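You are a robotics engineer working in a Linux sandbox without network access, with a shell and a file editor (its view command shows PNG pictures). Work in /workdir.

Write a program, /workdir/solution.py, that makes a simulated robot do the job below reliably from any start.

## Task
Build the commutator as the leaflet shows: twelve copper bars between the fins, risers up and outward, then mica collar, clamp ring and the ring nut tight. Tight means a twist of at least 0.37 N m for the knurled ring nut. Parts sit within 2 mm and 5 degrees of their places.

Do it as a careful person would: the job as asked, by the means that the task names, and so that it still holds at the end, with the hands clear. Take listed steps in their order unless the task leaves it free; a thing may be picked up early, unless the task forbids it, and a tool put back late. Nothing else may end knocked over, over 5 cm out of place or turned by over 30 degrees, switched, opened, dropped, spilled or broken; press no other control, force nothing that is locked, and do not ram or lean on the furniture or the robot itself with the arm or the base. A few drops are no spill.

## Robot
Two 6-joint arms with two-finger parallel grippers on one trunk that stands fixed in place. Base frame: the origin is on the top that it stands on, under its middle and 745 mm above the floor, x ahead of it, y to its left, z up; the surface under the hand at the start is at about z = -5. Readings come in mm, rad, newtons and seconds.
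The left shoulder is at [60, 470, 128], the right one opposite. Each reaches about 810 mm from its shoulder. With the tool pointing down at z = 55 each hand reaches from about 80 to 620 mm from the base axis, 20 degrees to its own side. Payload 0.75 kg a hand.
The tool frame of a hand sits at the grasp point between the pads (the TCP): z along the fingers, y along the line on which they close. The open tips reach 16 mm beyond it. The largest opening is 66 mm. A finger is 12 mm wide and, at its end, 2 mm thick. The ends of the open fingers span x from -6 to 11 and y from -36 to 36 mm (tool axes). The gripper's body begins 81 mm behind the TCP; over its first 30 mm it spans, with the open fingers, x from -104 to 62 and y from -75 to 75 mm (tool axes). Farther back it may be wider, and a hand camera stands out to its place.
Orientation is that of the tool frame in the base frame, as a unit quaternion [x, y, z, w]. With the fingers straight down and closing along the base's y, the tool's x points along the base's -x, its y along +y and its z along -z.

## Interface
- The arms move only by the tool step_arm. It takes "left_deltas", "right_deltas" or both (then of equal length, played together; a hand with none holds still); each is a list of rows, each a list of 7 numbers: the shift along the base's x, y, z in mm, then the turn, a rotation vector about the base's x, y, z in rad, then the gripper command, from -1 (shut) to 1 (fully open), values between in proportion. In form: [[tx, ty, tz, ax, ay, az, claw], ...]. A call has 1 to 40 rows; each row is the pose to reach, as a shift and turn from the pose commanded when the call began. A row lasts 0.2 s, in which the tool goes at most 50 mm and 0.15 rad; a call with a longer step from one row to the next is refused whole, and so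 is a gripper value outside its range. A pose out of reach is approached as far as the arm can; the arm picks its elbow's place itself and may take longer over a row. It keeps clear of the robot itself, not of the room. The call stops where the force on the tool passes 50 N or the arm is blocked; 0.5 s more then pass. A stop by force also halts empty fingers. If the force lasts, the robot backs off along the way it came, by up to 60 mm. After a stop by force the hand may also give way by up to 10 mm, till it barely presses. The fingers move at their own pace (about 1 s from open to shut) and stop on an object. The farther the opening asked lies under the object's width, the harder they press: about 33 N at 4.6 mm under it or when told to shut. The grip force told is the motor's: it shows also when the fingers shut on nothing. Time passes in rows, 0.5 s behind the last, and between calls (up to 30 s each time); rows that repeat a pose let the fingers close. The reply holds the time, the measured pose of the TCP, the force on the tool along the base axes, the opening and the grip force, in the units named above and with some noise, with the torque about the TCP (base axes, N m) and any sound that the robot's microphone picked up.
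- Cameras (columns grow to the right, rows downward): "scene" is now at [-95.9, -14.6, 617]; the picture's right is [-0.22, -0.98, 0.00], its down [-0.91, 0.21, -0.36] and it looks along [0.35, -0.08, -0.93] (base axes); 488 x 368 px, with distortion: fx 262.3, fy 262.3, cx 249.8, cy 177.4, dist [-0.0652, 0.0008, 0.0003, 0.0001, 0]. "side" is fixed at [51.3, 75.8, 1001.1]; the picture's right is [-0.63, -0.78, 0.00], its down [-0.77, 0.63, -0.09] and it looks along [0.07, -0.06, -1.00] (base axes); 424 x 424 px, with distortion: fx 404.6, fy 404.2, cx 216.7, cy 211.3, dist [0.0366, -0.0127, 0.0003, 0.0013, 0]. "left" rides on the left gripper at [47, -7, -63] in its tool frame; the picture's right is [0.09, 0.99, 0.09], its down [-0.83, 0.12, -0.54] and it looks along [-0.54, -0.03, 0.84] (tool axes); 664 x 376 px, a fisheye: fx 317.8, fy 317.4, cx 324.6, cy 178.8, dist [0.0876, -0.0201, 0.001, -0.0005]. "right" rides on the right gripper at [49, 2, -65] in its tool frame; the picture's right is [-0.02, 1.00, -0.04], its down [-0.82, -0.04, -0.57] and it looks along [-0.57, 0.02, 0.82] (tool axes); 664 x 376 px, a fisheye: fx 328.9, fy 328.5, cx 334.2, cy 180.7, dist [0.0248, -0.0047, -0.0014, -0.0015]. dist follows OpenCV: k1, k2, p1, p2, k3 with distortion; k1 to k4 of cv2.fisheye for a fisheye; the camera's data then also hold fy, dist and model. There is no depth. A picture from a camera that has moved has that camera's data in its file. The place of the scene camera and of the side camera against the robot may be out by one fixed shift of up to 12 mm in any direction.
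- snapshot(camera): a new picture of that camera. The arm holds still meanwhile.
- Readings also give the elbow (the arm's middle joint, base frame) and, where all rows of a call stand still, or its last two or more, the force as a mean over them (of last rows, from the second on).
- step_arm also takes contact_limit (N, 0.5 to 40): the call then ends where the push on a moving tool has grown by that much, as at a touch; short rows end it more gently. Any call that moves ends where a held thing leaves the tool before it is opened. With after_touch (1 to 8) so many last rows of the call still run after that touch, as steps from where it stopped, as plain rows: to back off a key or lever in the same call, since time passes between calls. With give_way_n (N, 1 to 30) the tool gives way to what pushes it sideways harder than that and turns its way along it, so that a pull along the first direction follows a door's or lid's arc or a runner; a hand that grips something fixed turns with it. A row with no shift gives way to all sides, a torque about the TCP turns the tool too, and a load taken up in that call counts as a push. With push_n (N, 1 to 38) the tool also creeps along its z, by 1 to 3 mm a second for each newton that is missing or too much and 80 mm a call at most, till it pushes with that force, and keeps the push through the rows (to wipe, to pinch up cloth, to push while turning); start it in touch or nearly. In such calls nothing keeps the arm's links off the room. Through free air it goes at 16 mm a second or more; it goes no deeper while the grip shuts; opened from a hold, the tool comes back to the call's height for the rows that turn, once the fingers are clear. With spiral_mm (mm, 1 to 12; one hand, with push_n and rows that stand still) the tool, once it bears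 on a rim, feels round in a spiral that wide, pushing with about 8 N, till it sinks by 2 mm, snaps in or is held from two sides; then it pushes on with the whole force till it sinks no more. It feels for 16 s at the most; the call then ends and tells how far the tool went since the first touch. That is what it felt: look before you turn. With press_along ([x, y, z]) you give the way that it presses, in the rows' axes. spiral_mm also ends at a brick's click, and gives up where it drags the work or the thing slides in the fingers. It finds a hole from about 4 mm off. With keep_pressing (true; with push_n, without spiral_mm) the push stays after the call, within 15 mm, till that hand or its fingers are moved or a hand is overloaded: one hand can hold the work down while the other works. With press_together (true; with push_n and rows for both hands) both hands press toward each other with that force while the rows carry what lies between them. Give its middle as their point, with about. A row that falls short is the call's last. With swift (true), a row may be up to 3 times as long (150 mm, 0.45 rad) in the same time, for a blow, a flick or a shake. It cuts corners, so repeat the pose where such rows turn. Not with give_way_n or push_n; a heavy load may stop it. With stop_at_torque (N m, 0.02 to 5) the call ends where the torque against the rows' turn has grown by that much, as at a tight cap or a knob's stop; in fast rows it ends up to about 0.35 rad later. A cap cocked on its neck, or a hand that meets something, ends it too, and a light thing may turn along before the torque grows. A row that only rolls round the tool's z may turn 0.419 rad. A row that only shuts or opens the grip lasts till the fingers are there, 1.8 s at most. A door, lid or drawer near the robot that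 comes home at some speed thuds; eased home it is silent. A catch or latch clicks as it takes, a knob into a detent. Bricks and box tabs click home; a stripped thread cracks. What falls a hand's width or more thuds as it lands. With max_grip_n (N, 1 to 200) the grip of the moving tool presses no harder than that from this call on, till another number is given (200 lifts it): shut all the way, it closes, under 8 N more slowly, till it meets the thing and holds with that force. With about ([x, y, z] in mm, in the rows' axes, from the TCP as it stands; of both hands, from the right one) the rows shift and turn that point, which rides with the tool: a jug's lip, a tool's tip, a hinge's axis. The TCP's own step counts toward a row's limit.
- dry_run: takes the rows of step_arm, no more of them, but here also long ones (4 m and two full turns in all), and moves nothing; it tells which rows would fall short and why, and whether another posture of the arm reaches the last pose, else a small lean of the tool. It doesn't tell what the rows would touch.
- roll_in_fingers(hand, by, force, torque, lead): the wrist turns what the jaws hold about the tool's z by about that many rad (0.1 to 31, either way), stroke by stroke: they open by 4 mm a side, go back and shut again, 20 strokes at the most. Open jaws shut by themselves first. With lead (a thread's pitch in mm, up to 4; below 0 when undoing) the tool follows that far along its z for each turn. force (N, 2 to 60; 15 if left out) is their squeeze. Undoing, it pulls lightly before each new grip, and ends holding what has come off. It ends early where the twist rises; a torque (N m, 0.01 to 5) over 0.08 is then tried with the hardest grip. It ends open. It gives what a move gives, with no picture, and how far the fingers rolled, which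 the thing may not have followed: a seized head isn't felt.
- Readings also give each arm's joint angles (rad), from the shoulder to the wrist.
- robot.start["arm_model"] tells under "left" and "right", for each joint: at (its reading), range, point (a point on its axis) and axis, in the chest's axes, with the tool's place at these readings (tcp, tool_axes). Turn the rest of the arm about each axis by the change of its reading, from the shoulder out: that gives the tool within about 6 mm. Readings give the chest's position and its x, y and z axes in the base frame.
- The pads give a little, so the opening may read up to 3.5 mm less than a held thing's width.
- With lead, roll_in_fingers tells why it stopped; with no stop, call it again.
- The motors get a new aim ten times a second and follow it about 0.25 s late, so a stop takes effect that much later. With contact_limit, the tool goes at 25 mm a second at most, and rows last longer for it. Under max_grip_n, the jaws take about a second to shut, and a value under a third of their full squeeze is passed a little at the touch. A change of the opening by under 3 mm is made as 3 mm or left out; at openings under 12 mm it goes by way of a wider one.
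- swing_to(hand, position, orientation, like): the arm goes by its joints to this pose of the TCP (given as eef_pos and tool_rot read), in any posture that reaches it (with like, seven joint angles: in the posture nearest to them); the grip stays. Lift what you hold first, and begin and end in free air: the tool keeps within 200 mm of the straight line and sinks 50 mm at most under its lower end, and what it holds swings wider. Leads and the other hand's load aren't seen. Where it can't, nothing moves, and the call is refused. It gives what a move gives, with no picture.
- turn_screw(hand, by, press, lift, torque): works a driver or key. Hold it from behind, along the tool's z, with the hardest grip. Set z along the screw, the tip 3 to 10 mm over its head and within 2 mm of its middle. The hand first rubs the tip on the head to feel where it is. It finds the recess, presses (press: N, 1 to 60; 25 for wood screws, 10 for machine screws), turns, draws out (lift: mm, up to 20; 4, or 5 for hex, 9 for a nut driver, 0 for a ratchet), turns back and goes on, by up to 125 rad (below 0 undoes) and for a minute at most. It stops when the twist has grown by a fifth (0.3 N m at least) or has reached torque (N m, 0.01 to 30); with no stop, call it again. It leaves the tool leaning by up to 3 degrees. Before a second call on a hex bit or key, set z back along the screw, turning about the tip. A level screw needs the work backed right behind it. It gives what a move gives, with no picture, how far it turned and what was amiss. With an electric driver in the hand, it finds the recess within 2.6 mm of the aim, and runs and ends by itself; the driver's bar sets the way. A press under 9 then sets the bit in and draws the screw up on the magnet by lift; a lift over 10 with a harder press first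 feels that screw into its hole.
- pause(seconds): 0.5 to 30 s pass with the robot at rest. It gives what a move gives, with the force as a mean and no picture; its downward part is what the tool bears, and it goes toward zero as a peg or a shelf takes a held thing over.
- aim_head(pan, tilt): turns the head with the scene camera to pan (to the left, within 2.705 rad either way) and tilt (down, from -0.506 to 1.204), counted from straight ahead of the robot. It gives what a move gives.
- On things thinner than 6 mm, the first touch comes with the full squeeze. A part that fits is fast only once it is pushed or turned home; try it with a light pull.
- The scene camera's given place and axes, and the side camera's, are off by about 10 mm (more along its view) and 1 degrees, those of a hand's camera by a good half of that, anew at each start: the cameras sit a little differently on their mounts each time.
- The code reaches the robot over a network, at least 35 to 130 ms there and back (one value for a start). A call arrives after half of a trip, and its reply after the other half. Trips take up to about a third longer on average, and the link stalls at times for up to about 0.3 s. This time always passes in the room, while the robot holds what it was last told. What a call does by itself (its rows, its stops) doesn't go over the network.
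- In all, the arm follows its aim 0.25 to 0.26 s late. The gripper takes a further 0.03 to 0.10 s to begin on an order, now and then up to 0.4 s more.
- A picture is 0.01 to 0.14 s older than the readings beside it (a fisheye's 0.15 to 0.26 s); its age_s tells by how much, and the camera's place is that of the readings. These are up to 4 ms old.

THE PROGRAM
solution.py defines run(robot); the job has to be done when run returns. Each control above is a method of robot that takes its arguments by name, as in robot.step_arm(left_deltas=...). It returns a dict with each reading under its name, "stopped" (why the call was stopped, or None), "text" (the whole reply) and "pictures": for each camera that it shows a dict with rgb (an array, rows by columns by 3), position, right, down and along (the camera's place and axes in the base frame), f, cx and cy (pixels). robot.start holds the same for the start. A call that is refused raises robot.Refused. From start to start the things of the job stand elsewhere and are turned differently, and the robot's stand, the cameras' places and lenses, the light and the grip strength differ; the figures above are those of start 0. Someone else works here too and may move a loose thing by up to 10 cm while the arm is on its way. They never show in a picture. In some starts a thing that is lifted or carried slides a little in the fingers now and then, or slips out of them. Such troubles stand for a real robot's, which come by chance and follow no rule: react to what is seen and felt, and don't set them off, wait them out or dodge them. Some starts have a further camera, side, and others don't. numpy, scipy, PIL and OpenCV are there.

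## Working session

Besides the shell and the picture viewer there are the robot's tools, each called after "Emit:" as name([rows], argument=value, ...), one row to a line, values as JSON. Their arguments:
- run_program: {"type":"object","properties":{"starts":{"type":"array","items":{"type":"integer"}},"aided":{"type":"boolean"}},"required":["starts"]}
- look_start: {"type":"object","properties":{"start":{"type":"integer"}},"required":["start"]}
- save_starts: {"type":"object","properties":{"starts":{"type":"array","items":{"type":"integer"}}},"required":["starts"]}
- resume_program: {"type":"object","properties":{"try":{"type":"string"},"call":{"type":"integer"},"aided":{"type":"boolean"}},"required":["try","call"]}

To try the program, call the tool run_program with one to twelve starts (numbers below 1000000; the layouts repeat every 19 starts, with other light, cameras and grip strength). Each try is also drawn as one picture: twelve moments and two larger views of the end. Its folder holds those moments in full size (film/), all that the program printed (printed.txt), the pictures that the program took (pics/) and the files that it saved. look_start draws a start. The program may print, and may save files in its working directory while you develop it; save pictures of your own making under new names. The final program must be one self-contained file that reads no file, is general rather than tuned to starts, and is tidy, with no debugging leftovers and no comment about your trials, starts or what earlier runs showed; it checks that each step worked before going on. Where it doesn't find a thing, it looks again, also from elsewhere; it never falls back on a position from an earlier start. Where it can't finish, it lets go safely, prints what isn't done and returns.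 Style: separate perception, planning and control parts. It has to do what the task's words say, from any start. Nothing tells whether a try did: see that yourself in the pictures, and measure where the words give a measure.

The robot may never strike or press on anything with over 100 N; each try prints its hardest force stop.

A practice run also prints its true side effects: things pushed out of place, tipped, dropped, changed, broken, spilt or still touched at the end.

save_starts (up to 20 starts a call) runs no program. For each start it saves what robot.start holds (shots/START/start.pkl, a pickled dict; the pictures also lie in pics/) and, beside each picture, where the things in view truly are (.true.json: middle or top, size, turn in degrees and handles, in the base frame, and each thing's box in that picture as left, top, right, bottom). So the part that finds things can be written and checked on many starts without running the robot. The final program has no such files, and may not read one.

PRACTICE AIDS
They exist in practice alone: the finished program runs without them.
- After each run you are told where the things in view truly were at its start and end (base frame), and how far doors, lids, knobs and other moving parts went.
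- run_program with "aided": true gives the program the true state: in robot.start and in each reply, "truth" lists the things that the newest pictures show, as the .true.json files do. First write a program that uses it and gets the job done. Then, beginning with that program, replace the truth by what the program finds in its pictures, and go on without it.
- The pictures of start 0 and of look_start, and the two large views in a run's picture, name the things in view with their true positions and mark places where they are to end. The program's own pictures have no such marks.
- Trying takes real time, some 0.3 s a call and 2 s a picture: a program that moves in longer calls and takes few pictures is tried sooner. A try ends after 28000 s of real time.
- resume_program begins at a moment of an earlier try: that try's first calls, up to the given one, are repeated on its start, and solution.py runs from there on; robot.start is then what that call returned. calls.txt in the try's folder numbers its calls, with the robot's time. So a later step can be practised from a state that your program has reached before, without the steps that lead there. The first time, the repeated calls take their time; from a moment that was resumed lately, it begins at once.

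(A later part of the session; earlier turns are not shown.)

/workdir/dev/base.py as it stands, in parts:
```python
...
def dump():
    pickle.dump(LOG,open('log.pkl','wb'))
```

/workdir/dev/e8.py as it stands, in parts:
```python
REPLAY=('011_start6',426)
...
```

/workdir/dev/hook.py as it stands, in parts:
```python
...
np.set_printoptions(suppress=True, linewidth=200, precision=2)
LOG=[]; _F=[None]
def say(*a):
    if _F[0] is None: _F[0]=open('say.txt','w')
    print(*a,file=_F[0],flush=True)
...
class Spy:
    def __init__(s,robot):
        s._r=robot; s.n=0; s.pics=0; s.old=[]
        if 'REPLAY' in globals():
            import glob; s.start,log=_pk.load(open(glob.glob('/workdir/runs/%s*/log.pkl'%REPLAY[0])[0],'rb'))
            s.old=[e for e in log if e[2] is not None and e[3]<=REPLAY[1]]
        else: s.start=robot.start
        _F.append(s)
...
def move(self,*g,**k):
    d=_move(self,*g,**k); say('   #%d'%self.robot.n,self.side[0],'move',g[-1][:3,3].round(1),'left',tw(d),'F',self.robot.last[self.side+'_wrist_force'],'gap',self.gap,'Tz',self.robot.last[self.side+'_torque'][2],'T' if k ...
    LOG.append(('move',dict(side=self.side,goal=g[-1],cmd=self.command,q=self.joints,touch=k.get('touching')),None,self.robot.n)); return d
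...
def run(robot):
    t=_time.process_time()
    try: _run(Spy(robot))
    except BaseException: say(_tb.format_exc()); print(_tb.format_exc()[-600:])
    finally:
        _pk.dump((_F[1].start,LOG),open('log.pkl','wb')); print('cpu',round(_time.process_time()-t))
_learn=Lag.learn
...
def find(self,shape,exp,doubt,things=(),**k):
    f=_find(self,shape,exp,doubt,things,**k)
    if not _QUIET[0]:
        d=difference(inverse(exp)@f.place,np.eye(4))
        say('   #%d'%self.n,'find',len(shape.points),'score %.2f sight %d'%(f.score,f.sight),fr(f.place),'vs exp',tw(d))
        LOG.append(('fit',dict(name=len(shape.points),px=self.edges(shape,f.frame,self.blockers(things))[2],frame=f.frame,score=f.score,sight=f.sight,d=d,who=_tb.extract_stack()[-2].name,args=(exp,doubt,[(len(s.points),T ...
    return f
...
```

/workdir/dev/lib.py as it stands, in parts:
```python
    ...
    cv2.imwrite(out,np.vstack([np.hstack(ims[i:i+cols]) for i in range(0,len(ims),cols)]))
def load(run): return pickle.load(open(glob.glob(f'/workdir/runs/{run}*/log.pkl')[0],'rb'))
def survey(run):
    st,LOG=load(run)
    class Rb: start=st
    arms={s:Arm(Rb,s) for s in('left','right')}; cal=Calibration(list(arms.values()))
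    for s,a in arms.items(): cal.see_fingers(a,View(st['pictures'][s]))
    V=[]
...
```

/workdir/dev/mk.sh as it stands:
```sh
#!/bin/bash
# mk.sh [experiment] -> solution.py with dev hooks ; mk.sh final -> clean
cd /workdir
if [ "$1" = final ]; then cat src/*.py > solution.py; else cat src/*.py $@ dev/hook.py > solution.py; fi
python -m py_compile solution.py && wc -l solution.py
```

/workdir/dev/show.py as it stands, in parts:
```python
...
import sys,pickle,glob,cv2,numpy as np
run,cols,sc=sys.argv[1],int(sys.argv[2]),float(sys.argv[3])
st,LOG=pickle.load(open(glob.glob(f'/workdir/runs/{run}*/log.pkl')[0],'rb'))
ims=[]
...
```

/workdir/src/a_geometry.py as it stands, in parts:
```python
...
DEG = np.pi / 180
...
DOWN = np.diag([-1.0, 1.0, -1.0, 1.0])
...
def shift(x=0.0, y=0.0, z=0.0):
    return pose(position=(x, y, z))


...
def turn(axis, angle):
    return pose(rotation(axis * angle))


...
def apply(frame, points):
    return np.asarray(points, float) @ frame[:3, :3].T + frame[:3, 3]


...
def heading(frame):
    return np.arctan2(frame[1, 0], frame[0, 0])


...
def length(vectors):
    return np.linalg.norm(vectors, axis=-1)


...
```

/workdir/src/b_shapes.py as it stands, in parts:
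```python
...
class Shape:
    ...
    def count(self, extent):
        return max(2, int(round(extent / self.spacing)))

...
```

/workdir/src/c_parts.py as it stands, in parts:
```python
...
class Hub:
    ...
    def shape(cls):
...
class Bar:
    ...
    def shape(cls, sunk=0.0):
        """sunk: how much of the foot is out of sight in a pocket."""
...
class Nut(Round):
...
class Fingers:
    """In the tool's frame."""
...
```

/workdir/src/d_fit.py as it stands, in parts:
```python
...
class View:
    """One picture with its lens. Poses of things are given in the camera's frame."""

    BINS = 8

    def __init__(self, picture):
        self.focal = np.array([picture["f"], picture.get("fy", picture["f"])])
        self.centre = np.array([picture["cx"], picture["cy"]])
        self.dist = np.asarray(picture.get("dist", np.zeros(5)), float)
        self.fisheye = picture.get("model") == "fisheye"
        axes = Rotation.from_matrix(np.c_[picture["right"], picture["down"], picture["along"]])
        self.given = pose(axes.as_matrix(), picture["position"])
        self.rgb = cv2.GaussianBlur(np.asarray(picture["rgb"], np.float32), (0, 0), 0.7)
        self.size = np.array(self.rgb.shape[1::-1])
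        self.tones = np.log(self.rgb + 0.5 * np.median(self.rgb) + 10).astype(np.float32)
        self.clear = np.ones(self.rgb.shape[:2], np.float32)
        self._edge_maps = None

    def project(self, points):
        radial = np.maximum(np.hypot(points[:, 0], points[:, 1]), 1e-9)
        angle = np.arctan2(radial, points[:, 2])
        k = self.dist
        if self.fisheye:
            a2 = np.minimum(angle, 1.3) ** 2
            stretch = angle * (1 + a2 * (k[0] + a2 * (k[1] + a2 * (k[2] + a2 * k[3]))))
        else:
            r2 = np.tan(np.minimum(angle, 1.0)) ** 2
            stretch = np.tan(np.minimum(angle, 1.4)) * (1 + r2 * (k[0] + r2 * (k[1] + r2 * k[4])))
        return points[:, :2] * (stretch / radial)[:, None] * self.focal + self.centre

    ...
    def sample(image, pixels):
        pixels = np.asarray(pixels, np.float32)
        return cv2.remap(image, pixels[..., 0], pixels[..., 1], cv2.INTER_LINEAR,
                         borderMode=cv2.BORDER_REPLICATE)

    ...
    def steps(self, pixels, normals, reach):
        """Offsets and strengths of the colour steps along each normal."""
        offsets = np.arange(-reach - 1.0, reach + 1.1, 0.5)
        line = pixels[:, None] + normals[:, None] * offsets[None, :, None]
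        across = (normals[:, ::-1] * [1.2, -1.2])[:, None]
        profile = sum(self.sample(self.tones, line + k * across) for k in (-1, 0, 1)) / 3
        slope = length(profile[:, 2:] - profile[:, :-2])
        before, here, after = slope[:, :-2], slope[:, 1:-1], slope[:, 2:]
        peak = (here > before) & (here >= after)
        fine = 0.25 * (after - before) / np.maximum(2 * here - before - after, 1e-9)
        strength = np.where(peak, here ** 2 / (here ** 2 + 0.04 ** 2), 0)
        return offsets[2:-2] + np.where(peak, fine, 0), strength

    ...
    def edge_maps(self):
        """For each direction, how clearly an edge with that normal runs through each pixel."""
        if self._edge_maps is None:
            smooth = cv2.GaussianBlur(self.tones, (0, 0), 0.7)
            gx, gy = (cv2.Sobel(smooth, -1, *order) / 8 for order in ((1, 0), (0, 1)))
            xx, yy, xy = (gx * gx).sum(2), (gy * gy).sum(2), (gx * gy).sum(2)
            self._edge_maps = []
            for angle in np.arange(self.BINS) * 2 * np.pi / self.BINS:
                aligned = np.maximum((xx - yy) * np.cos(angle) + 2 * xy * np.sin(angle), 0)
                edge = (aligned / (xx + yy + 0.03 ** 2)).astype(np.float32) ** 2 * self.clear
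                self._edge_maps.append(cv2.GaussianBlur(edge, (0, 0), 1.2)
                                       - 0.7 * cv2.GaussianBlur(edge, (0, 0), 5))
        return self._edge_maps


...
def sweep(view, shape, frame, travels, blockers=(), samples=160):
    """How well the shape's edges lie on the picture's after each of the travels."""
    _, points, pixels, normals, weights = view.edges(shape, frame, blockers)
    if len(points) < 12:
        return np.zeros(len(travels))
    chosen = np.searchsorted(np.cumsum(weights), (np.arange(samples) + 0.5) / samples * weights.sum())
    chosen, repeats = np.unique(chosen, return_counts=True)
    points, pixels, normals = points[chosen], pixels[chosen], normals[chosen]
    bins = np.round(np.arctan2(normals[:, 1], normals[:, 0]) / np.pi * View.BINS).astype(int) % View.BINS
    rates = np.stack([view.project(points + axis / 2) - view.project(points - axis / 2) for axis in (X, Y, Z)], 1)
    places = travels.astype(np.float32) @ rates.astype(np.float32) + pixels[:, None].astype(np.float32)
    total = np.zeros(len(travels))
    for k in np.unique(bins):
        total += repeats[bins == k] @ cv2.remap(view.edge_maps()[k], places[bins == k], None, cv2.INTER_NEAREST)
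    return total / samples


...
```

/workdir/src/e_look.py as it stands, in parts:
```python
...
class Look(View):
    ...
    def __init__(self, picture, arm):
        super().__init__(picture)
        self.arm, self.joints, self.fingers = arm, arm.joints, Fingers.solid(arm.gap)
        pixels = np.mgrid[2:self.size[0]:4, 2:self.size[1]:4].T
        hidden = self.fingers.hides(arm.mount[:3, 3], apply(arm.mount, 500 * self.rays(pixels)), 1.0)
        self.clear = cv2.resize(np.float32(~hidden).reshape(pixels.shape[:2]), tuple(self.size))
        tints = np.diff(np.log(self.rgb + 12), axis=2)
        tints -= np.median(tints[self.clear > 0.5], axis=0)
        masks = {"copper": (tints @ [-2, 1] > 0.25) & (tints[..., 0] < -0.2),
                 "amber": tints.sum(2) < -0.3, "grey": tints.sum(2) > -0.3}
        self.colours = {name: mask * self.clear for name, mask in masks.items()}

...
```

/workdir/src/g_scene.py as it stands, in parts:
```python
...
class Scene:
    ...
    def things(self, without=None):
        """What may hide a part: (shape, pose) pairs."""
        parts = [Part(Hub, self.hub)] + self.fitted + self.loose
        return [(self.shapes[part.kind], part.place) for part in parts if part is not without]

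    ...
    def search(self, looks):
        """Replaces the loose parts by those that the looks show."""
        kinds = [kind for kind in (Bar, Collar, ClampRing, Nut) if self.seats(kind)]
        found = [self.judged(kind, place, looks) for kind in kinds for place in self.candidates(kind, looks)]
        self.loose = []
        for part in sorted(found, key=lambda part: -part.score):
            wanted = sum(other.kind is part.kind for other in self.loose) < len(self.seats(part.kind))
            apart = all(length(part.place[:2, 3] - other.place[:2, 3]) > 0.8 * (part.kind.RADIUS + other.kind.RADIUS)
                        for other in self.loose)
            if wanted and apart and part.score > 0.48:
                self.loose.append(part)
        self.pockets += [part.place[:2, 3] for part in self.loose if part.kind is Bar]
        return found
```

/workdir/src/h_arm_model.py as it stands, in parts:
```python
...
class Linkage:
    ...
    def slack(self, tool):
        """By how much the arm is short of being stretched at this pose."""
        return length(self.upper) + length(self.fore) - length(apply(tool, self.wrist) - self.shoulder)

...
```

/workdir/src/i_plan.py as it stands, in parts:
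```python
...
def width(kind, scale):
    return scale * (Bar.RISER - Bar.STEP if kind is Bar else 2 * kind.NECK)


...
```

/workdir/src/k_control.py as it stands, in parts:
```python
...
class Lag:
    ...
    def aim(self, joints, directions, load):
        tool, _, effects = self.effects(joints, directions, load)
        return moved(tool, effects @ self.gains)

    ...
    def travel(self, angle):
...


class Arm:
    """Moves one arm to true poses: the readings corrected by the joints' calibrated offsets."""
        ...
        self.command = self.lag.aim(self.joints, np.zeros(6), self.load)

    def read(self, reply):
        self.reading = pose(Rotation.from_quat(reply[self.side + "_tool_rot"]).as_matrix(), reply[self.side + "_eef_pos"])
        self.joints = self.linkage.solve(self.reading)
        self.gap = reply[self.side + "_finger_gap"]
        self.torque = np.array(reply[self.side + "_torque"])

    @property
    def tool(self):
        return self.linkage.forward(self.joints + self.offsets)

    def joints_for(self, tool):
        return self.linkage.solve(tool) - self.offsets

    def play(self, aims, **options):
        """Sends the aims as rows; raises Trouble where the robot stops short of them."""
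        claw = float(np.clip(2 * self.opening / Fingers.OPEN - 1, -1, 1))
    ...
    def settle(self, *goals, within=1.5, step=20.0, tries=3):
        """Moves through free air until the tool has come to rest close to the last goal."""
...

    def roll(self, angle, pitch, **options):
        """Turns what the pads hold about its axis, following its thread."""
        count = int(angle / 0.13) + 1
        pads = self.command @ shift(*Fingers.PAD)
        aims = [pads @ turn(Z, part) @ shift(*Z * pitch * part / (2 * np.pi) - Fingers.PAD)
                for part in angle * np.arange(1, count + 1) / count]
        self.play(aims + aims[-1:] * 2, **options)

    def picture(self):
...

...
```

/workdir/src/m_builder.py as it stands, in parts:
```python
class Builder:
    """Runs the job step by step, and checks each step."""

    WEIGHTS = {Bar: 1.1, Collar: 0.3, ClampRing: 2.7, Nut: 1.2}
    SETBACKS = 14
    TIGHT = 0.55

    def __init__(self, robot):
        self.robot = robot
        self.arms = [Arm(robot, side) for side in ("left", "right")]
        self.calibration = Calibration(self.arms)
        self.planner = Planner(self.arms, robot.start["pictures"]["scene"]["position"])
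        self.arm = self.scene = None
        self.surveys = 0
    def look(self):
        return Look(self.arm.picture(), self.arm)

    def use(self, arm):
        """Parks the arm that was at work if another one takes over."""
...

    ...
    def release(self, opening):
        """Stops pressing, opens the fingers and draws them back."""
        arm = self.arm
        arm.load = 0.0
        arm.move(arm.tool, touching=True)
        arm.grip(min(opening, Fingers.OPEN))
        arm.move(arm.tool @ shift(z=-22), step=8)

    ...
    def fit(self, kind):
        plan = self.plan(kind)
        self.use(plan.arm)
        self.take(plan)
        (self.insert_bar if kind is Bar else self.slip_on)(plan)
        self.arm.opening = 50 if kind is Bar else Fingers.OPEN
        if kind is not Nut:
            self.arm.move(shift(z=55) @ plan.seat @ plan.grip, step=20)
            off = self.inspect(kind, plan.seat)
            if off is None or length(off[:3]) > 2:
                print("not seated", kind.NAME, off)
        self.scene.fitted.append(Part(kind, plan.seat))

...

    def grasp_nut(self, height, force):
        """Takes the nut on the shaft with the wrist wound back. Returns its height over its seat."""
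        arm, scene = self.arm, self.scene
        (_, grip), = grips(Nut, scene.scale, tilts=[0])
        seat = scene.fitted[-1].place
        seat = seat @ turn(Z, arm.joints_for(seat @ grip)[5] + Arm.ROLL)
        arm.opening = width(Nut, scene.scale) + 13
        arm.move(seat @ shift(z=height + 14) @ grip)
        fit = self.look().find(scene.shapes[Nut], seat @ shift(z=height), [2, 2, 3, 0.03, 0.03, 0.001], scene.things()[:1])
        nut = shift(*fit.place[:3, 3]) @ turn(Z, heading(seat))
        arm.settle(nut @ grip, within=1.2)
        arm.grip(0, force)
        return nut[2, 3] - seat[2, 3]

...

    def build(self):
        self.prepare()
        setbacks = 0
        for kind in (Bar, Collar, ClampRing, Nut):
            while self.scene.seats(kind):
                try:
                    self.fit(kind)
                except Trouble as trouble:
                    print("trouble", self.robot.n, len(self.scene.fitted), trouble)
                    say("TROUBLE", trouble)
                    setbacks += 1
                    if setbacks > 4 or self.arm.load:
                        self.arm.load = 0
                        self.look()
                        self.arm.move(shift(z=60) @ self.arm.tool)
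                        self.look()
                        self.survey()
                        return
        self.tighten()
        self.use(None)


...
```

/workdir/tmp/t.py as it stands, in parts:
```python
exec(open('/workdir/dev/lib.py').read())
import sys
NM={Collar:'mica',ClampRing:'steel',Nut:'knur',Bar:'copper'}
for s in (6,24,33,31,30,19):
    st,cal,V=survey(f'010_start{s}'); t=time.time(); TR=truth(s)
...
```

View /workdir/tmp/a.png

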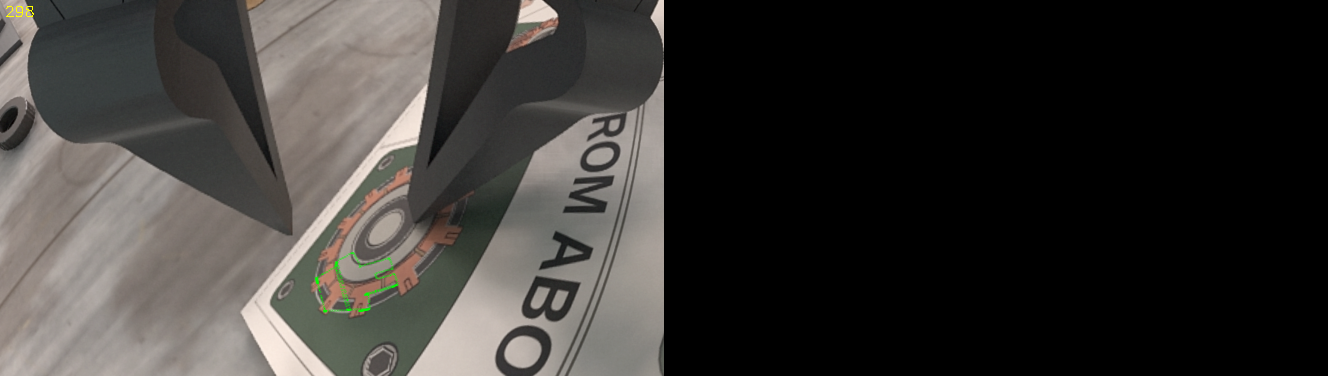

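```bash
cd /workdir && cat > dev/ed.py <<'E'
import glob
def sub(f,a,b):
    f=glob.glob('/workdir/src/%s_*.py'%f)[0] if len(f)==1 else f
    s=open(f).read(); assert s.count(a)==1,(f,a,s.count(a)); open(f,'w').write(s.replace(a,b))
def between(f,a,b,new):
    f=glob.glob('/workdir/src/%s_*.py'%f)[0] if len(f)==1 else f
    s=open(f).read(); assert s.count(a)==1,(f,a,s.count(a)); i=s.index(a); j=s.index(b,i) if b else len(s); open(f,'w').write(s[:i]+new+s[j:])
E
python - <<'E'
exec(open('/workdir/dev/ed.py').read())
sub('g','part.score > 0.48','part.score > 0.55')
between('m','    def grasp_nut','    def build','''    def grasp_nut(self, height):
        """Takes the nut on the shaft with the wrist wound back. Returns its height over its seat."""
        arm, scene = self.arm, self.scene
        grip = shift(z=Nut.HEIGHT * scene.scale - 2) @ DOWN @ shift(*-Fingers.PAD)
        seat = scene.fitted[-1].place
        seat = seat @ turn(Z, arm.joints_for(seat @ grip)[5] + Arm.ROLL)
        arm.opening = width(Nut, scene.scale) + 13
        self.travel(seat @ shift(z=height + 16) @ grip, hang=0)
        fit = self.look().find(scene.shapes[Nut], seat @ shift(z=height), [2, 2, 3, 0.03, 0.03, 0.001], scene.things()[:1])
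        nut = shift(*fit.place[:3, 3]) @ turn(Z, heading(seat))
        arm.settle(nut @ grip, within=1.2, tries=4)
        arm.grip(0)
        arm.relax()
        return nut[2, 3] - seat[2, 3]

    def stroke(self):
        """Turns the nut as far as the wrist goes; tells whether it is tight."""
        arm = self.arm
        try:
            arm.roll(Arm.ROLL - 0.3 - arm.joints[5], Nut.PITCH, stop_at_torque=0.35)
        except Trouble:
            steps = 16
        else:
            steps = 16 * (arm.torque[2] > 0.3)
        for _ in range(steps):
            arm.roll(1.5 * DEG, Nut.PITCH)
            if arm.torque[2] > self.TIGHT:
                return True
        return False

    def tighten(self):
        over = shift(z=70) @ self.scene.fitted[-1].place @ DOWN
        arm = max(self.arms, key=lambda arm: arm.linkage.slack(over))
        if arm is not self.arm:
            self.use(arm)
            self.travel(over @ turn(Z, -arm.joints_for(over)[5]))
        height, confirmed = 6, 0
        for _ in range(14):
            height = self.grasp_nut(height)
            tight = self.stroke()
            arm.grip(arm.gap + 13)
            if tight:
                break
        else:
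            print("not tight")
        arm.move(shift(z=30) @ arm.tool)

''')
sub('m','TIGHT = 0.55','TIGHT = 0.8')
sub('m','''        arm.move(arm.tool, touching=True)
''','''        arm.relax()
''')
sub('k','count = int(angle / 0.13) + 1','count = int(angle / 0.08) + 1')
sub('k','''    def roll(self''','''    def relax(self):
        """Stops pushing on what the hand touches."""
        self.play([self.lag.aim(self.joints, np.zeros(6), self.load)] * 2)

    def roll(self''')
sub('m','length(off[:3]) > 2:','length(off[:3]) > 3:')
E
cat >> dev/hook.py <<'E'
_roll=Arm.roll
def roll(self,a,*r,**k):
    try: _roll(self,a,*r,**k)
    finally: say('   #%d roll %.1f'%(_F[1].n,np.degrees(a)),'q5 %.1f'%np.degrees(self.joints[5]),'tq',self.torque[2],'gap',self.gap,'F',_F[1].last[self.side+'_wrist_force'],'pad',apply(self.tool,Fingers.PAD).round(1))
Arm.roll=roll
_grip=Arm.grip
def grip(self,*a,**k):
    _grip(self,*a,**k); say('   #%d grip'%_F[1].n,np.round(a),'gap',self.gap,'pad',apply(self.tool,Fingers.PAD).round(1))
Arm.grip=grip
E
dev/mk.sh
```

```text
1493 solution.py
```

Emit:
run_program(starts=[1,2,3,4,5,9,10,11,13,14])

```text
start 1: the program ran to its end; ended at 934 s after 399 calls; force stops 0; side effects: none; picture: runs/014_start1/film.png
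truly, at the start (base frame, mm): copper bar middle [115.0, 215.0, 21.0], turned 14.0 degrees; copper bar middle [126.0, 172.0, 21.0], turned 14.0 degrees; copper bar middle [136.0, 130.0, 21.0], turned 2.0 degrees; copper bar middle [181.0, 231.0, 21.0], turned 14.0 degrees; copper bar middle [192.0, 189.0, 21.0], turned 18.0 degrees; copper bar middle [202.0, 147.0, 21.0], turned 3.0 degrees; copper bar middle [158.0, -153.0, 21.0], turned -7.0 degrees; copper bar middle [144.0, -194.0, 21.0], turned -12.0 degrees; copper bar middle [130.0, -236.0, 21.0], turned -19.0 degrees; copper bar middle [223.0, -175.0, 21.0], turned -19.0 degrees; copper bar middle [209.0, -216.0, 21.0], turned -19.0 degrees; copper bar middle [194.0, -258.0, 21.0], turned -28.0 degrees; mica collar middle [307.0, 101.0, 1.0], turned -89.0 degrees; steel clamp ring middle [311.0, -186.0, 3.0], turned -110.0 degrees; knurled ring nut middle [402.0, -323.0, -3.0], turned -82.0 degrees; leaflet middle [518.0, -31.0, 132.0], turned -87.0 degrees
truly, at the end (base frame, mm): copper bar middle [235.0, 7.0, 39.0], turned 89.0 degrees; copper bar middle [215.0, 2.0, 39.0], turned 119.0 degrees; copper bar middle [199.0, -13.0, 39.0], turned 149.0 degrees; copper bar middle [272.0, -13.0, 39.0], turned 30.0 degrees; copper bar middle [257.0, 2.0, 39.0], turned 60.0 degrees; copper bar middle [193.0, -34.0, 39.0], turned -179.0 degrees; copper bar middle [199.0, -55.0, 39.0], turned -149.0 degrees; copper bar middle [214.0, -70.0, 39.0], turned -119.0 degrees; copper bar middle [235.0, -77.0, 39.0], turned -89.0 degrees; copper bar middle [277.0, -35.0, 39.0], turned 1.0 degrees; copper bar middle [272.0, -55.0, 39.0], turned -30.0 degrees; copper bar middle [256.0, -70.0, 39.0], turned -60.0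 degrees; mica collar middle [235.0, -35.0, 59.0], turned -89.0 degrees; steel clamp ring middle [324.0, -192.0, 3.0], turned -110.0 degrees; knurled ring nut middle [402.0, -323.0, -3.0], turned -82.0 degrees; pocket block middle [153.0, 179.0, 0.0], turned -76.0 degrees
trouble 343 13 stopped in row 4 (right hand): the held thing left the tool; the commanded pose is now the measured one
cpu 356

start 2: the simulator could not run this start; take another

start 3: the simulator could not run this start; take another

start 4: the simulator could not run this start; take another

start 5: the simulator could not run this start; take another

start 9: the simulator could not run this start; take another

start 10: the simulator could not run this start; take another

start 11: the simulator could not run this start; take another

start 13: the simulator could not run this start; take another

start 14: the simulator could not run this start; take another
```

```bash
cd /workdir; ls runs | tail -12; df -h . /tmp | cat; free -m; du -sh runs/* | tail -16; ps aux --sort=-%mem | head -8 | cut -c1-170; tail -5 runs/014_start2/*.txt
```

```text
012_start6
013_start6
014_start1
014_start10
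014_start11
014_start13
014_start14
014_start2
014_start3
014_start4
014_start5
014_start9
Filesystem      Size  Used Avail Use% Mounted on
/dev/vda        252G  2.6G   79G   4% /
/dev/vda        252G  2.6G   79G   4% /
               total        used        free      shared  buff/cache   available
Mem:            3984         332        3693          13         165        3652
Swap:              0           0           0
17M	runs/010_start33
20M	runs/010_start6
121M	runs/011_start31
103M	runs/011_start6
104M	runs/012_start6
150M	runs/013_start6
114M	runs/014_start1
8.7M	runs/014_start10
7.4M	runs/014_start11
8.2M	runs/014_start13
7.2M	runs/014_start14
7.6M	runs/014_start2
7.8M	runs/014_start3
7.4M	runs/014_start4
8.0M	runs/014_start5
8.4M	runs/014_start9
USER       PID %CPU %MEM    VSZ   RSS TTY      STAT START   TIME COMMAND
root         1  0.4  0.3  65220 13240 ?        S<Ll 15:25   0:45 /process_api --firecracker-init --addr 0.0.0.0:2024 --max-ws-buffer-size 32768 --block-local-connections 
agent    10919  0.0  0.1   7112  4232 ?        R    18:31   0:00 ps aux --sort=-%mem
agent    10921  0.0  0.0   7696  3316 ?        S    18:31   0:00 cut -c1-170
agent    10908  0.0  0.0   6048  3296 ?        S    18:31   0:00 bash /dev/fd/3
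agent    10920  0.0  0.0   7696  3220 ?        S    18:31   0:00 head -8
agent      450  0.0  0.0   6048  3156 ?        Ss   15:25   0:00 bash /dev/fd/3tail: option used in invalid context -- 5
```

```bash
cd /workdir && ls -la runs/014_start2 runs/014_start1 | cut -c20-; tail -n 3 runs/014_start2/say.txt runs/014_start10/say.txt | cut -c1-150; dmesg 2>/dev/null | tail -5
```

```text
 agent     4096 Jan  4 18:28 .
 agent     4096 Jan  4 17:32 ..
 agent     8228 Jan  1  1970 calls.txt
 agent     4096 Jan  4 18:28 film
 agent  1461784 Jan  1  1970 film.png
 agent 77646432 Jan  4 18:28 log.pkl
 agent    12288 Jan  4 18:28 pics
 agent      127 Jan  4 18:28 printed.txt
 agent    40569 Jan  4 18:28 say.txt
 agent    71012 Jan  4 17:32 solution.py



 agent  4096 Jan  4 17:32 .
 agent  4096 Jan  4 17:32 ..
 agent  4096 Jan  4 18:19 .link
 agent  4096 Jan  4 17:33 pics
 agent     0 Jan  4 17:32 printed.txt
 agent  2291 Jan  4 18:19 say.txt
 agent 71012 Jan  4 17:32 solution.py
==> runs/014_start2/say.txt <==
   #38 r move [ 360. -370.  200.] left [-0.2  2.1 -0.8 -0.1 -0.  -0.1] F [5.6, 3.7, 2.3] gap 66.1 Tz -0.11 
#39 SPOT_HUB 
   cal True [262.7 -51.8  18.    0.    0.  -13.7] 1.0284 [array([ 0.3,  0.2,  0.4, -0.7, -0.8, -0.2]), array([ 0.6,  0. ,  0.1, -1.6, -0.3, -0.1])]

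==> runs/014_start10/say.txt <==
#49 SEE_HUB  
   #49 find 2007 score 0.76 sight 849 [324.8 -65.6  19.2   0.    0.   -7.3] vs exp [ 0.   0.1  0.4 -0.   0.   0.1]
   cal True [324.9 -65.7  19.    0.    0.   -7.5] 1.0464 [array([ 1.3,  0.7, -0.7, -2.2, -1.3, -1.6]), array([-0.5,  0.1,  0.1, -0.4,  0.9, -2.5])]
```

```bash
cd /workdir && rm -rf runs/014_start{2,3,4,5,9,10,11,13,14}/pics runs/012*/log.pkl runs/013*/log.pkl && python - <<'E'
exec(open('/workdir/dev/ed.py').read())
between('d','        self.rgb = cv2.Gauss','    def project','''        rgb = cv2.GaussianBlur(np.asarray(picture["rgb"], np.float32), (0, 0), 0.7)
        self.size = np.array(rgb.shape[1::-1])
        self.tones = np.int16(self.LEVELS * np.log(rgb + 0.5 * np.median(rgb[::4, ::4]) + 10))
        self.clear = np.ones(rgb.shape[:2], np.uint8)
        self._edge_maps = None

''')
sub('d','''    BINS = 8
''','''    BINS = 8
    LEVELS = 4000
''')
sub('d','''        profile = sum(self.sample(self.tones, line + k * across) for k in (-1, 0, 1)) / 3
''','''        profile = sum(self.sample(self.tones, line + k * across) / self.LEVELS for k in (-1, 0, 1)) / 3
''')
sub('d','smooth = cv2.GaussianBlur(self.tones, (0, 0), 0.7)','smooth = cv2.GaussianBlur(np.float32(self.tones) / self.LEVELS, (0, 0), 0.7)')
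sub('d','''                self._edge_maps.append(cv2.GaussianBlur(edge, (0, 0), 1.2)
                                       - 0.7 * cv2.GaussianBlur(edge, (0, 0), 5))
''','''                above_clutter = cv2.GaussianBlur(edge, (0, 0), 1.2) - 0.7 * cv2.GaussianBlur(edge, (0, 0), 5)
                self._edge_maps.append(np.int8(np.round(100 * above_clutter)))
''')
sub('d','    return total / samples','    return total / samples / 100')
between('e','        self.clear = cv2.resize','    @property\n    def tool','''        self.clear = cv2.resize(np.uint8(~hidden).reshape(pixels.shape[:2]), tuple(self.size))
        tones = np.log(cv2.GaussianBlur(np.asarray(picture["rgb"], np.float32), (0, 0), 0.7) + 12)
        tints = np.diff(tones, axis=2)
        tints -= np.median(tints[self.clear > 0][::16], axis=0)
        masks = {"copper": (tints @ [-2, 1] > 0.25) & (tints[..., 0] < -0.2),
                 "amber": tints.sum(2) < -0.3, "grey": tints.sum(2) > -0.3}
        self.colours = {name: mask * self.clear for name, mask in masks.items()}

''')
H='/workdir/dev/hook.py'
sub(H,"LOG=[]; _F=[None]","""class _Log:
    f=None
    def append(s,e):
        if s.f is None: s.f=open('log.pkl','wb'); _pk.dump(_F[1].start,s.f)
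        _pk.dump(e,s.f); s.f.flush()
def _load(run):
    import glob; f=open(sorted(glob.glob('/workdir/runs/%s*/log.pkl'%run))[0],'rb'); st=_pk.load(f); L=[]
    if isinstance(st,tuple): return st
    try:
        while 1: L.append(_pk.load(f))
    except EOFError: return st,L
LOG=_Log(); _F=[None]""")
sub(H,"import glob; s.start,log=_pk.load(open(glob.glob('/workdir/runs/%s*/log.pkl'%REPLAY[0])[0],'rb'))","s.start,log=_load(REPLAY[0])")
sub(H,"_pk.dump((_F[1].start,LOG),open('log.pkl','wb')); print('cpu',round(_time.process_time()-t))","import resource; print('cpu',round(_time.process_time()-t),'MB',resource.getrusage(resource.RUSAGE_SELF).ru_maxrss//1000)")
sub('/workdir/dev/lib.py',"def load(run): return pickle.load(open(glob.glob(f'/workdir/runs/{run}*/log.pkl')[0],'rb'))","""def load(run):
    f=open(sorted(glob.glob('/workdir/runs/%s*/log.pkl'%run))[0],'rb'); st=pickle.load(f); L=[]
    if isinstance(st,tuple): return st
    try:
        while 1: L.append(pickle.load(f))
    except EOFError: return st,L""")
sub('/workdir/dev/show.py',"st,LOG=pickle.load(open(glob.glob(f'/workdir/runs/{run}*/log.pkl')[0],'rb'))","exec(open('/workdir/dev/lib.py').read()); st,LOG=load(run)")
E
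sed -i 's/for s in (6,24,33,31,30,19)/for s in (24,)/' tmp/t.py; /usr/bin/env bash -c 'time python tmp/t.py' ; grep -B22 -A2 TROUBLE runs/014_start1/say.txt | cut -c1-160; python dev/show.py 014_start1 2 1 337 346; env | grep -i thread
```

```text
START 24 True 6 1.04 t 7 9
    mica  +0.55* -0.44 -0.29
    steel  +0.59* -0.43 -0.39
    knur  +0.65* -0.40 -0.33
    copper  +0.67* +0.66* +0.66* +0.65* +0.63* +0.62* +0.62* +0.62* +0.62* +0.62* +0.61* +0.61* -0.42 -0.37 -0.34
   #326 l move [239.8 -36.3  83.6] left [ 0.4 -0.  -0.1  0.  -0.  -0.1] F [-0.3, 1.8, 1.7] gap 31.1 Tz 0.05 T
   #327 l move [239.8 -36.3  64.3] left [-0.2  0.8 -5.6  0.5  0.2 -0. ] F [2.4, -8.4, 10.3] gap 31.1 Tz 0.07 T
#327 RELEASE 
   #329 grip [43.] gap 43.0 pad [237.7 -35.   56.8]
   #330 l move [239.7 -36.8  89.8] left [ 0.6  0.5  0.3  0.2 -0.1 -0.1] F [0.6, -1.5, -4.2] gap 43.0 Tz -0.02 
   #331 l move [239.8 -36.3 123.3] left [ 0.1 -0.4 -0.5 -0.   0.1 -0. ] F [-5.1, 12.5, -3.1] gap 66.0 Tz 0.11 
#331 INSPECT mica collar 
   #332 find 2007 score 0.76 sight 261 [237.3 -33.8  12.3   0.   -0.1  -0. ] vs exp [-0.  -0.  -0.5  0.1  0.   0.1]
   #332 find 532 score 0.79 sight 197 [238.  -35.1  47.    0.5  -0.7 -45. ] vs exp [ 1.4 -0.4  0.7  0.   0.8  0. ]
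#332 CHOOSE  clamp ring 
   plan right 5.86 [ 313.5 -185.3  -11.3    0.     0.     0. ] -> [237.3 -33.8  48.6   0.    0.   67.4] tilt 0 rolls 0.04 -0.0 slack 110.0
   #334 l move [250. 390. 200.] left [ 1.3 -0.7 -1.2  0.1  0.4  0.1] F [3.2, -3.5, 1.9] gap 66.0 Tz 0.14 
#334 TAKE 
   #336 r move [ 315.7 -183.2   75.3] left [ 0.1 -0.  -0.1 -0.1 -0.2 -0.1] F [-4.4, -6.5, 0.1] gap 65.8 Tz 0.0 
   #337 find 632 score 0.78 sight 397 [ 313.4 -185.4  -10.7   -0.1   -0.6   -0. ] vs exp [-0.1 -0.1  0.7  0.6 -0.1 -0. ]
   #338 r move [ 315.5 -183.7   32. ] left [-0.2 -0.8 -0.3  0.1 -0.2  0.2] F [0.3, 0.9, 3.0] gap 65.8 Tz 0.01 
   #339 find 632 score 0.74 sight 369 [ 313.5 -185.4  -10.5   -0.2   -0.5   -0. ] vs exp [ 0.1  0.   0.2 -0.1 -0.1 -0. ]
   #340 r move [ 315.6 -183.5   16.2] left [ 0.   0.1 -0.5 -0.2 -0.1  0.3] F [0.9, 0.2, 3.0] gap 65.8 Tz -0.09 
   #341 grip [0] gap 48.3 pad [ 313.5 -186.2    5.5]
   #342 r move [ 315.6 -184.2   38.5] left [ 0.  -0.3  1.2 -0.   0.1  0.1] F [0.6, 0.6, -8.9] gap 48.3 Tz -0.01 
#342 SLIP_ON 
   #343 step_arm ['stopped in row 4 (right hand): the held thing left the tool; the commanded pose is now the measured one']
TROUBLE stopped in row 4 (right hand): the held thing left the tool; the commanded pose is now the measured one
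   #345 r move [ 316.5 -183.3  189.7] left [ 1.   1.6  4.6  0.5 -0.4 -0. ] F [0.6, 1.2, -4.8] gap 0.0 Tz -0.03 
#346 SURVEY
real	0m16.752s
user	0m16.333s
sys	0m0.207s
Traceback (most recent call last):
  File "/workdir/dev/show.py", line 4, in <module>
    exec(open('/workdir/dev/lib.py').read()); st,LOG=load(run)
                                                     ~~~~^^^^^
  File "<string>", line 28, in load
IndexError: list index out of range
```

```bash
cd /workdir && sed -i "s/^run,cols,sc=/RUN,cols,sc=/; s/load(run)/load(RUN)/" dev/show.py && dev/mk.sh
```

```text
1506 solution.py
```

Emit:
run_program(starts=[2,3,13,14])

```text
start 2: the program ran to its end; ended at 944 s after 450 calls; force stops 0; side effects: none; picture: runs/015_start2/film.png
truly, at the start (base frame, mm): copper bar middle [200.0, 192.0, 28.0], turned 24.0 degrees; copper bar middle [218.0, 151.0, 28.0], turned 24.0 degrees; copper bar middle [236.0, 111.0, 28.0], turned 24.0 degrees; copper bar middle [263.0, 219.0, 28.0], turned 24.0 degrees; copper bar middle [281.0, 179.0, 28.0], turned 24.0 degrees; copper bar middle [299.0, 138.0, 28.0], turned 24.0 degrees; copper bar middle [116.0, -166.0, 28.0], turned -5.0 degrees; copper bar middle [117.0, -211.0, 28.0], turned 1.0 degrees; copper bar middle [117.0, -255.0, 28.0], turned 1.0 degrees; copper bar middle [185.0, -166.0, 28.0], turned 1.0 degrees; copper bar middle [185.0, -210.0, 28.0], turned 1.0 degrees; copper bar middle [186.0, -254.0, 28.0], turned 1.0 degrees; mica collar middle [383.0, 86.0, 7.0], turned -117.0 degrees; steel clamp ring middle [326.0, -191.0, 9.0], turned -85.0 degrees; knurled ring nut middle [262.0, -315.0, 4.0], turned -88.0 degrees; pocket block middle [245.0, 163.0, 6.0], turned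 -66.0 degrees
truly, at the end (base frame, mm): copper bar middle [222.0, -42.0, 46.0], turned 165.0 degrees; copper bar middle [232.0, -23.0, 46.0], turned 135.0 degrees; copper bar middle [251.0, -11.0, 46.0], turned 106.0 degrees; copper bar middle [273.0, -11.0, 46.0], turned 76.0 degrees; copper bar middle [292.0, -21.0, 46.0], turned 46.0 degrees; copper bar middle [304.0, -40.0, 46.0], turned 16.0 degrees; copper bar middle [222.0, -64.0, 46.0], turned -163.0 degrees; copper bar middle [234.0, -82.0, 46.0], turned -133.0 degrees; copper bar middle [275.0, -92.0, 46.0], turned -74.0 degrees; copper bar middle [253.0, -93.0, 46.0], turned -104.0 degrees; copper bar middle [304.0, -62.0, 46.0], turned -13.0 degrees; copper bar middle [293.0, -82.0, 46.0], turned -44.0 degrees; mica collar middle [263.0, -52.0, 66.0], turned -87.0 degrees; steel clamp ring middle [263.0, -52.0, 70.0], turned -99.0 degrees; knurled ring nut middle [263.0, -52.0, 88.0], turned -133.0 degrees; pocket block middle [146.0, -211.0, 6.0], turned -90.0 degrees
cpu 43 MB 219

start 3: the program ran to its end; ended at 714 s after 365 calls; force stops 0; side effects: wc nut is still touched; picture: runs/015_start3/film.png
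truly, at the start (base frame, mm): copper bar middle [147.0, 221.0, 26.0], turned -4.0 degrees; copper bar middle [144.0, 177.0, 26.0], turned -4.0 degrees; copper bar middle [141.0, 132.0, 26.0], turned -4.0 degrees; copper bar middle [216.0, 217.0, 26.0], turned -4.0 degrees; copper bar middle [213.0, 172.0, 26.0], turned -4.0 degrees; copper bar middle [211.0, 128.0, 26.0], turned -4.0 degrees; copper bar middle [69.0, -161.0, 26.0], turned 15.0 degrees; copper bar middle [81.0, -204.0, 26.0], turned 15.0 degrees; copper bar middle [93.0, -247.0, 26.0], turned 15.0 degrees; copper bar middle [136.0, -143.0, 26.0], turned 15.0 degrees; copper bar middle [148.0, -186.0, 26.0], turned 15.0 degrees; copper bar middle [159.0, -229.0, 26.0], turned 15.0 degrees; mica collar middle [259.0, -259.0, 5.0], turned -134.0 degrees; steel clamp ring middle [276.0, -145.0, 7.0], turned -108.0 degrees; knurled ring nut middle [326.0, 240.0, 2.0], turned -92.0 degrees; leaflet middle [506.0, 34.0, 137.0], turned -93.0 degrees
truly, at the end (base frame, mm): copper bar middle [209.0, 62.0, 44.0], turned 82.0 degrees; copper bar middle [187.0, 60.0, 44.0], turned 111.0 degrees; copper bar middle [169.0, 46.0, 44.0], turned 141.0 degrees; copper bar middle [243.0, 36.0, 44.0], turned 22.0 degrees; copper bar middle [245.0, 14.0, 44.0], turned -8.0 degrees; copper bar middle [229.0, 53.0, 44.0], turned 52.0 degrees; copper bar middle [163.0, 4.0, 44.0], turned -158.0 degrees; copper bar middle [177.0, -14.0, 44.0], turned -128.0 degrees; copper bar middle [160.0, 26.0, 44.0], turned 170.0 degrees; copper bar middle [197.0, -23.0, 44.0], turned -98.0 degrees; copper bar middle [219.0, -20.0, 44.0], turned -69.0 degrees; copper bar middle [236.0, -6.0, 44.0], turned -38.0 degrees; mica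 collar middle [203.0, 20.0, 64.0], turned -97.0 degrees; steel clamp ring middle [203.0, 20.0, 69.0], turned -71.0 degrees; knurled ring nut middle [203.0, 20.0, 94.0], turned -98.0 degrees; pocket block middle [174.0, 175.0, 4.0], turned -94.0 degrees
ine 1139, in roll
    self.play(aims + aims[-1:] * 2, **options)
    ~~~~~~~~~^^^^^^^^^^^^^^^^^^^^^^^^^^^^^^^^^
  File "solution.py", line 1097, in play
    for part in np.array_split(np.array(aims), (len(aims) - 1) // self.ROWS + 1):
                ~~~~~~~~~~~~~~^^^^^^^^^^^^^^^^^^^^^^^^^^^^^^^^^^^^^^^^^^^^^^^^^^
    raise ValueError('number sections must be larger than 0.') from None
ValueError: number sections must be larger than 0.

cpu 43 MB 220

start 13: the program ran to its end; ended at 923 s after 436 calls; force stops 0; side effects: none; picture: runs/015_start13/film.png
truly, at the start (base frame, mm): copper bar middle [-3.0, 201.0, 23.0], turned 19.0 degrees; copper bar middle [11.0, 160.0, 23.0], turned 28.0 degrees; copper bar middle [24.0, 121.0, 23.0], turned 6.0 degrees; copper bar middle [60.0, 222.0, 23.0], turned 19.0 degrees; copper bar middle [73.0, 182.0, 23.0], turned 30.0 degrees; copper bar middle [87.0, 142.0, 23.0], turned 19.0 degrees; copper bar middle [199.0, -149.0, 23.0], turned -8.0 degrees; copper bar middle [194.0, -191.0, 23.0], turned -8.0 degrees; copper bar middle [188.0, -233.0, 23.0], turned -8.0 degrees; copper bar middle [265.0, -158.0, 23.0], turned -8.0 degrees; copper bar middle [259.0, -200.0, 23.0], turned -8.0 degrees; copper bar middle [253.0, -242.0, 23.0], turned -8.0 degrees; mica collar middle [242.0, 239.0, 3.0], turned -133.0 degrees; steel clamp ring middle [370.0, -130.0, 5.0], turned -81.0 degrees; knurled ring nut middle [217.0, -334.0, 0.0], turned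 -93.0 degrees; pocket block middle [221.0, -195.0, 2.0], turned -98.0 degrees
truly, at the end (base frame, mm): copper bar middle [193.0, 29.0, 40.0], turned 127.0 degrees; copper bar middle [178.0, -9.0, 40.0], turned -173.0 degrees; copper bar middle [181.0, 12.0, 40.0], turned 157.0 degrees; copper bar middle [250.0, 20.0, 40.0], turned 37.0 degrees; copper bar middle [234.0, 34.0, 40.0], turned 67.0 degrees; copper bar middle [213.0, 36.0, 40.0], turned 96.0 degrees; copper bar middle [223.0, -45.0, 40.0], turned -83.0 degrees; copper bar middle [202.0, -42.0, 40.0], turned -113.0 degrees; copper bar middle [186.0, -28.0, 40.0], turned -143.0 degrees; copper bar middle [259.0, 1.0, 40.0], turned 8.0 degrees; copper bar middle [256.0, -20.0, 40.0], turned -23.0 degrees; copper bar middle [243.0, -37.0, 40.0], turned -53.0 degrees; mica collar middle [218.0, -4.0, 60.0], turned -149.0 degrees; steel clamp ring middle [218.0, -3.0, 64.0], turned -97.0 degrees; knurled ring nut middle [218.0, -4.0, 81.0], turned -7.0 degrees; pocket block middle [221.0, -195.0, 2.0], turned -98.0 degrees
not seated copper bar [ 0.    0.23  3.03  0.   -0.02 -0.01]
cpu 42 MB 219

start 14: the program ran to its end; ended at 1291 s after 612 calls; force stops 0; side effects: none; picture: runs/015_start14/film.png
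truly, at the start (base frame, mm): copper bar middle [98.0, 124.0, 21.0], turned -6.0 degrees; copper bar middle [93.0, 81.0, 21.0], turned -6.0 degrees; copper bar middle [89.0, 39.0, 21.0], turned -6.0 degrees; copper bar middle [164.0, 117.0, 21.0], turned -6.0 degrees; copper bar middle [160.0, 75.0, 21.0], turned -6.0 degrees; copper bar middle [156.0, 32.0, 21.0], turned -1.0 degrees; copper bar middle [148.0, -174.0, 21.0], turned -22.0 degrees; copper bar middle [137.0, -215.0, 21.0], turned -15.0 degrees; copper bar middle [126.0, -257.0, 21.0], turned -15.0 degrees; copper bar middle [212.0, -191.0, 21.0], turned -15.0 degrees; copper bar middle [201.0, -233.0, 21.0], turned -23.0 degrees; copper bar middle [190.0, -274.0, 21.0], turned -15.0 degrees; mica collar middle [317.0, -218.0, 1.0], turned -75.0 degrees; steel clamp ring middle [316.0, 196.0, 3.0], turned -165.0 degrees; knurled ring nut middle [231.0, -342.0, -3.0], turned -56.0 degrees; leaflet middle [511.0, 10.0, 120.0], turned -91.0 degrees
truly, at the end (base frame, mm): copper bar middle [285.0, -34.0, 38.0], turned 32.0 degrees; copper bar middle [229.0, -21.0, 38.0], turned 122.0 degrees; copper bar middle [292.0, -55.0, 38.0], turned 1.0 degrees; copper bar middle [270.0, -20.0, 38.0], turned 62.0 degrees; copper bar middle [249.0, -15.0, 38.0], turned 92.0 degrees; copper bar middle [214.0, -37.0, 38.0], turned 152.0 degrees; copper bar middle [209.0, -58.0, 38.0], turned -177.0 degrees; copper bar middle [216.0, -78.0, 38.0], turned -148.0 degrees; copper bar middle [231.0, -93.0, 38.0], turned -117.0 degrees; copper bar middle [252.0, -97.0, 38.0], turned -88.0 degrees; copper bar middle [272.0, -91.0, 38.0], turned -58.0 degrees; copper bar middle [287.0, -76.0, 38.0], turned -28.0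 degrees; mica collar middle [251.0, -56.0, 58.0], turned -102.0 degrees; steel clamp ring middle [316.0, 196.0, 3.0], turned -165.0 degrees; knurled ring nut middle [231.0, -342.0, -3.0], turned -56.0 degrees; pocket block middle [164.0, -223.0, 0.0], turned -105.0 degrees
trouble 335 12 a mica collar is not where it was seen
trouble 418 13 a clamp ring is not where it was seen
trouble 457 13 a clamp ring is not where it was seen
trouble 517 13 a clamp ring is not where it was seen
trouble 556 13 a clamp ring is not where it was seen
cpu 80 MB 225
```

```bash
cd /workdir && sed -n '/TIGHTEN/,$p' runs/015_start3/say.txt | head -12| cut -c1-200; grep -B2 TROUBLE runs/015_start14/say.txt | grep find | cut -c1-170; sed -n '/TIGHTEN/,$p' runs/015_start2/say.txt | grep "roll\|grip \[0\|step_arm" | cut -c1-140;  sed -n '/TIGHTEN/,$p' runs/015_start13/say.txt | grep "roll\|grip \[0\|step_arm" | cut -c1-140; python dev/show.py 015_start14 2 1 335 418 418p 457
```

```text
#359 TIGHTEN
#359 GRASP_NUT 
   #361 l move [207.2  21.3 120.3] left [-0.2 -0.2  2.2 -0.3 -0.  -0.2] F [2.8, -8.4, -0.8] gap 60.5 Tz -0.15 
   #362 find 288 score 0.65 sight 172 [206.7  19.4  82.5  -0.5  -1.   70.1] vs exp [ 1.1 -0.2  0.1 -0.2 -1.1  0. ]
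   #363 l move [207.7  22.3 104.4] left [-0.3  0.3  0.2 -0.2 -0.  -0.1] F [0.4, -1.6, 3.3] gap 60.5 Tz 0.08 
   #364 grip [0] gap 44.9 pad [206.6  19.   92.9]
   #365 roll -10.4 q5 142.2 tq -0.01 gap 44.9 F [-0.8, 4.9, -1.6] pad [206.6  19.1  92.9]
Traceback (most recent call last):
  File "solution.py", line 1457, in run
    try: _run(Spy(robot))
         ~~~~^^^^^^^^^^^^
  File "solution.py", line 1403, in run
   #335 find 532 score 0.04 sight 341 [ 313.1 -220.1  -11.9   -0.4   -0.8   -0. ] vs exp [-1.   0.4 -0.1  0.3 -0.3  0. ]
```

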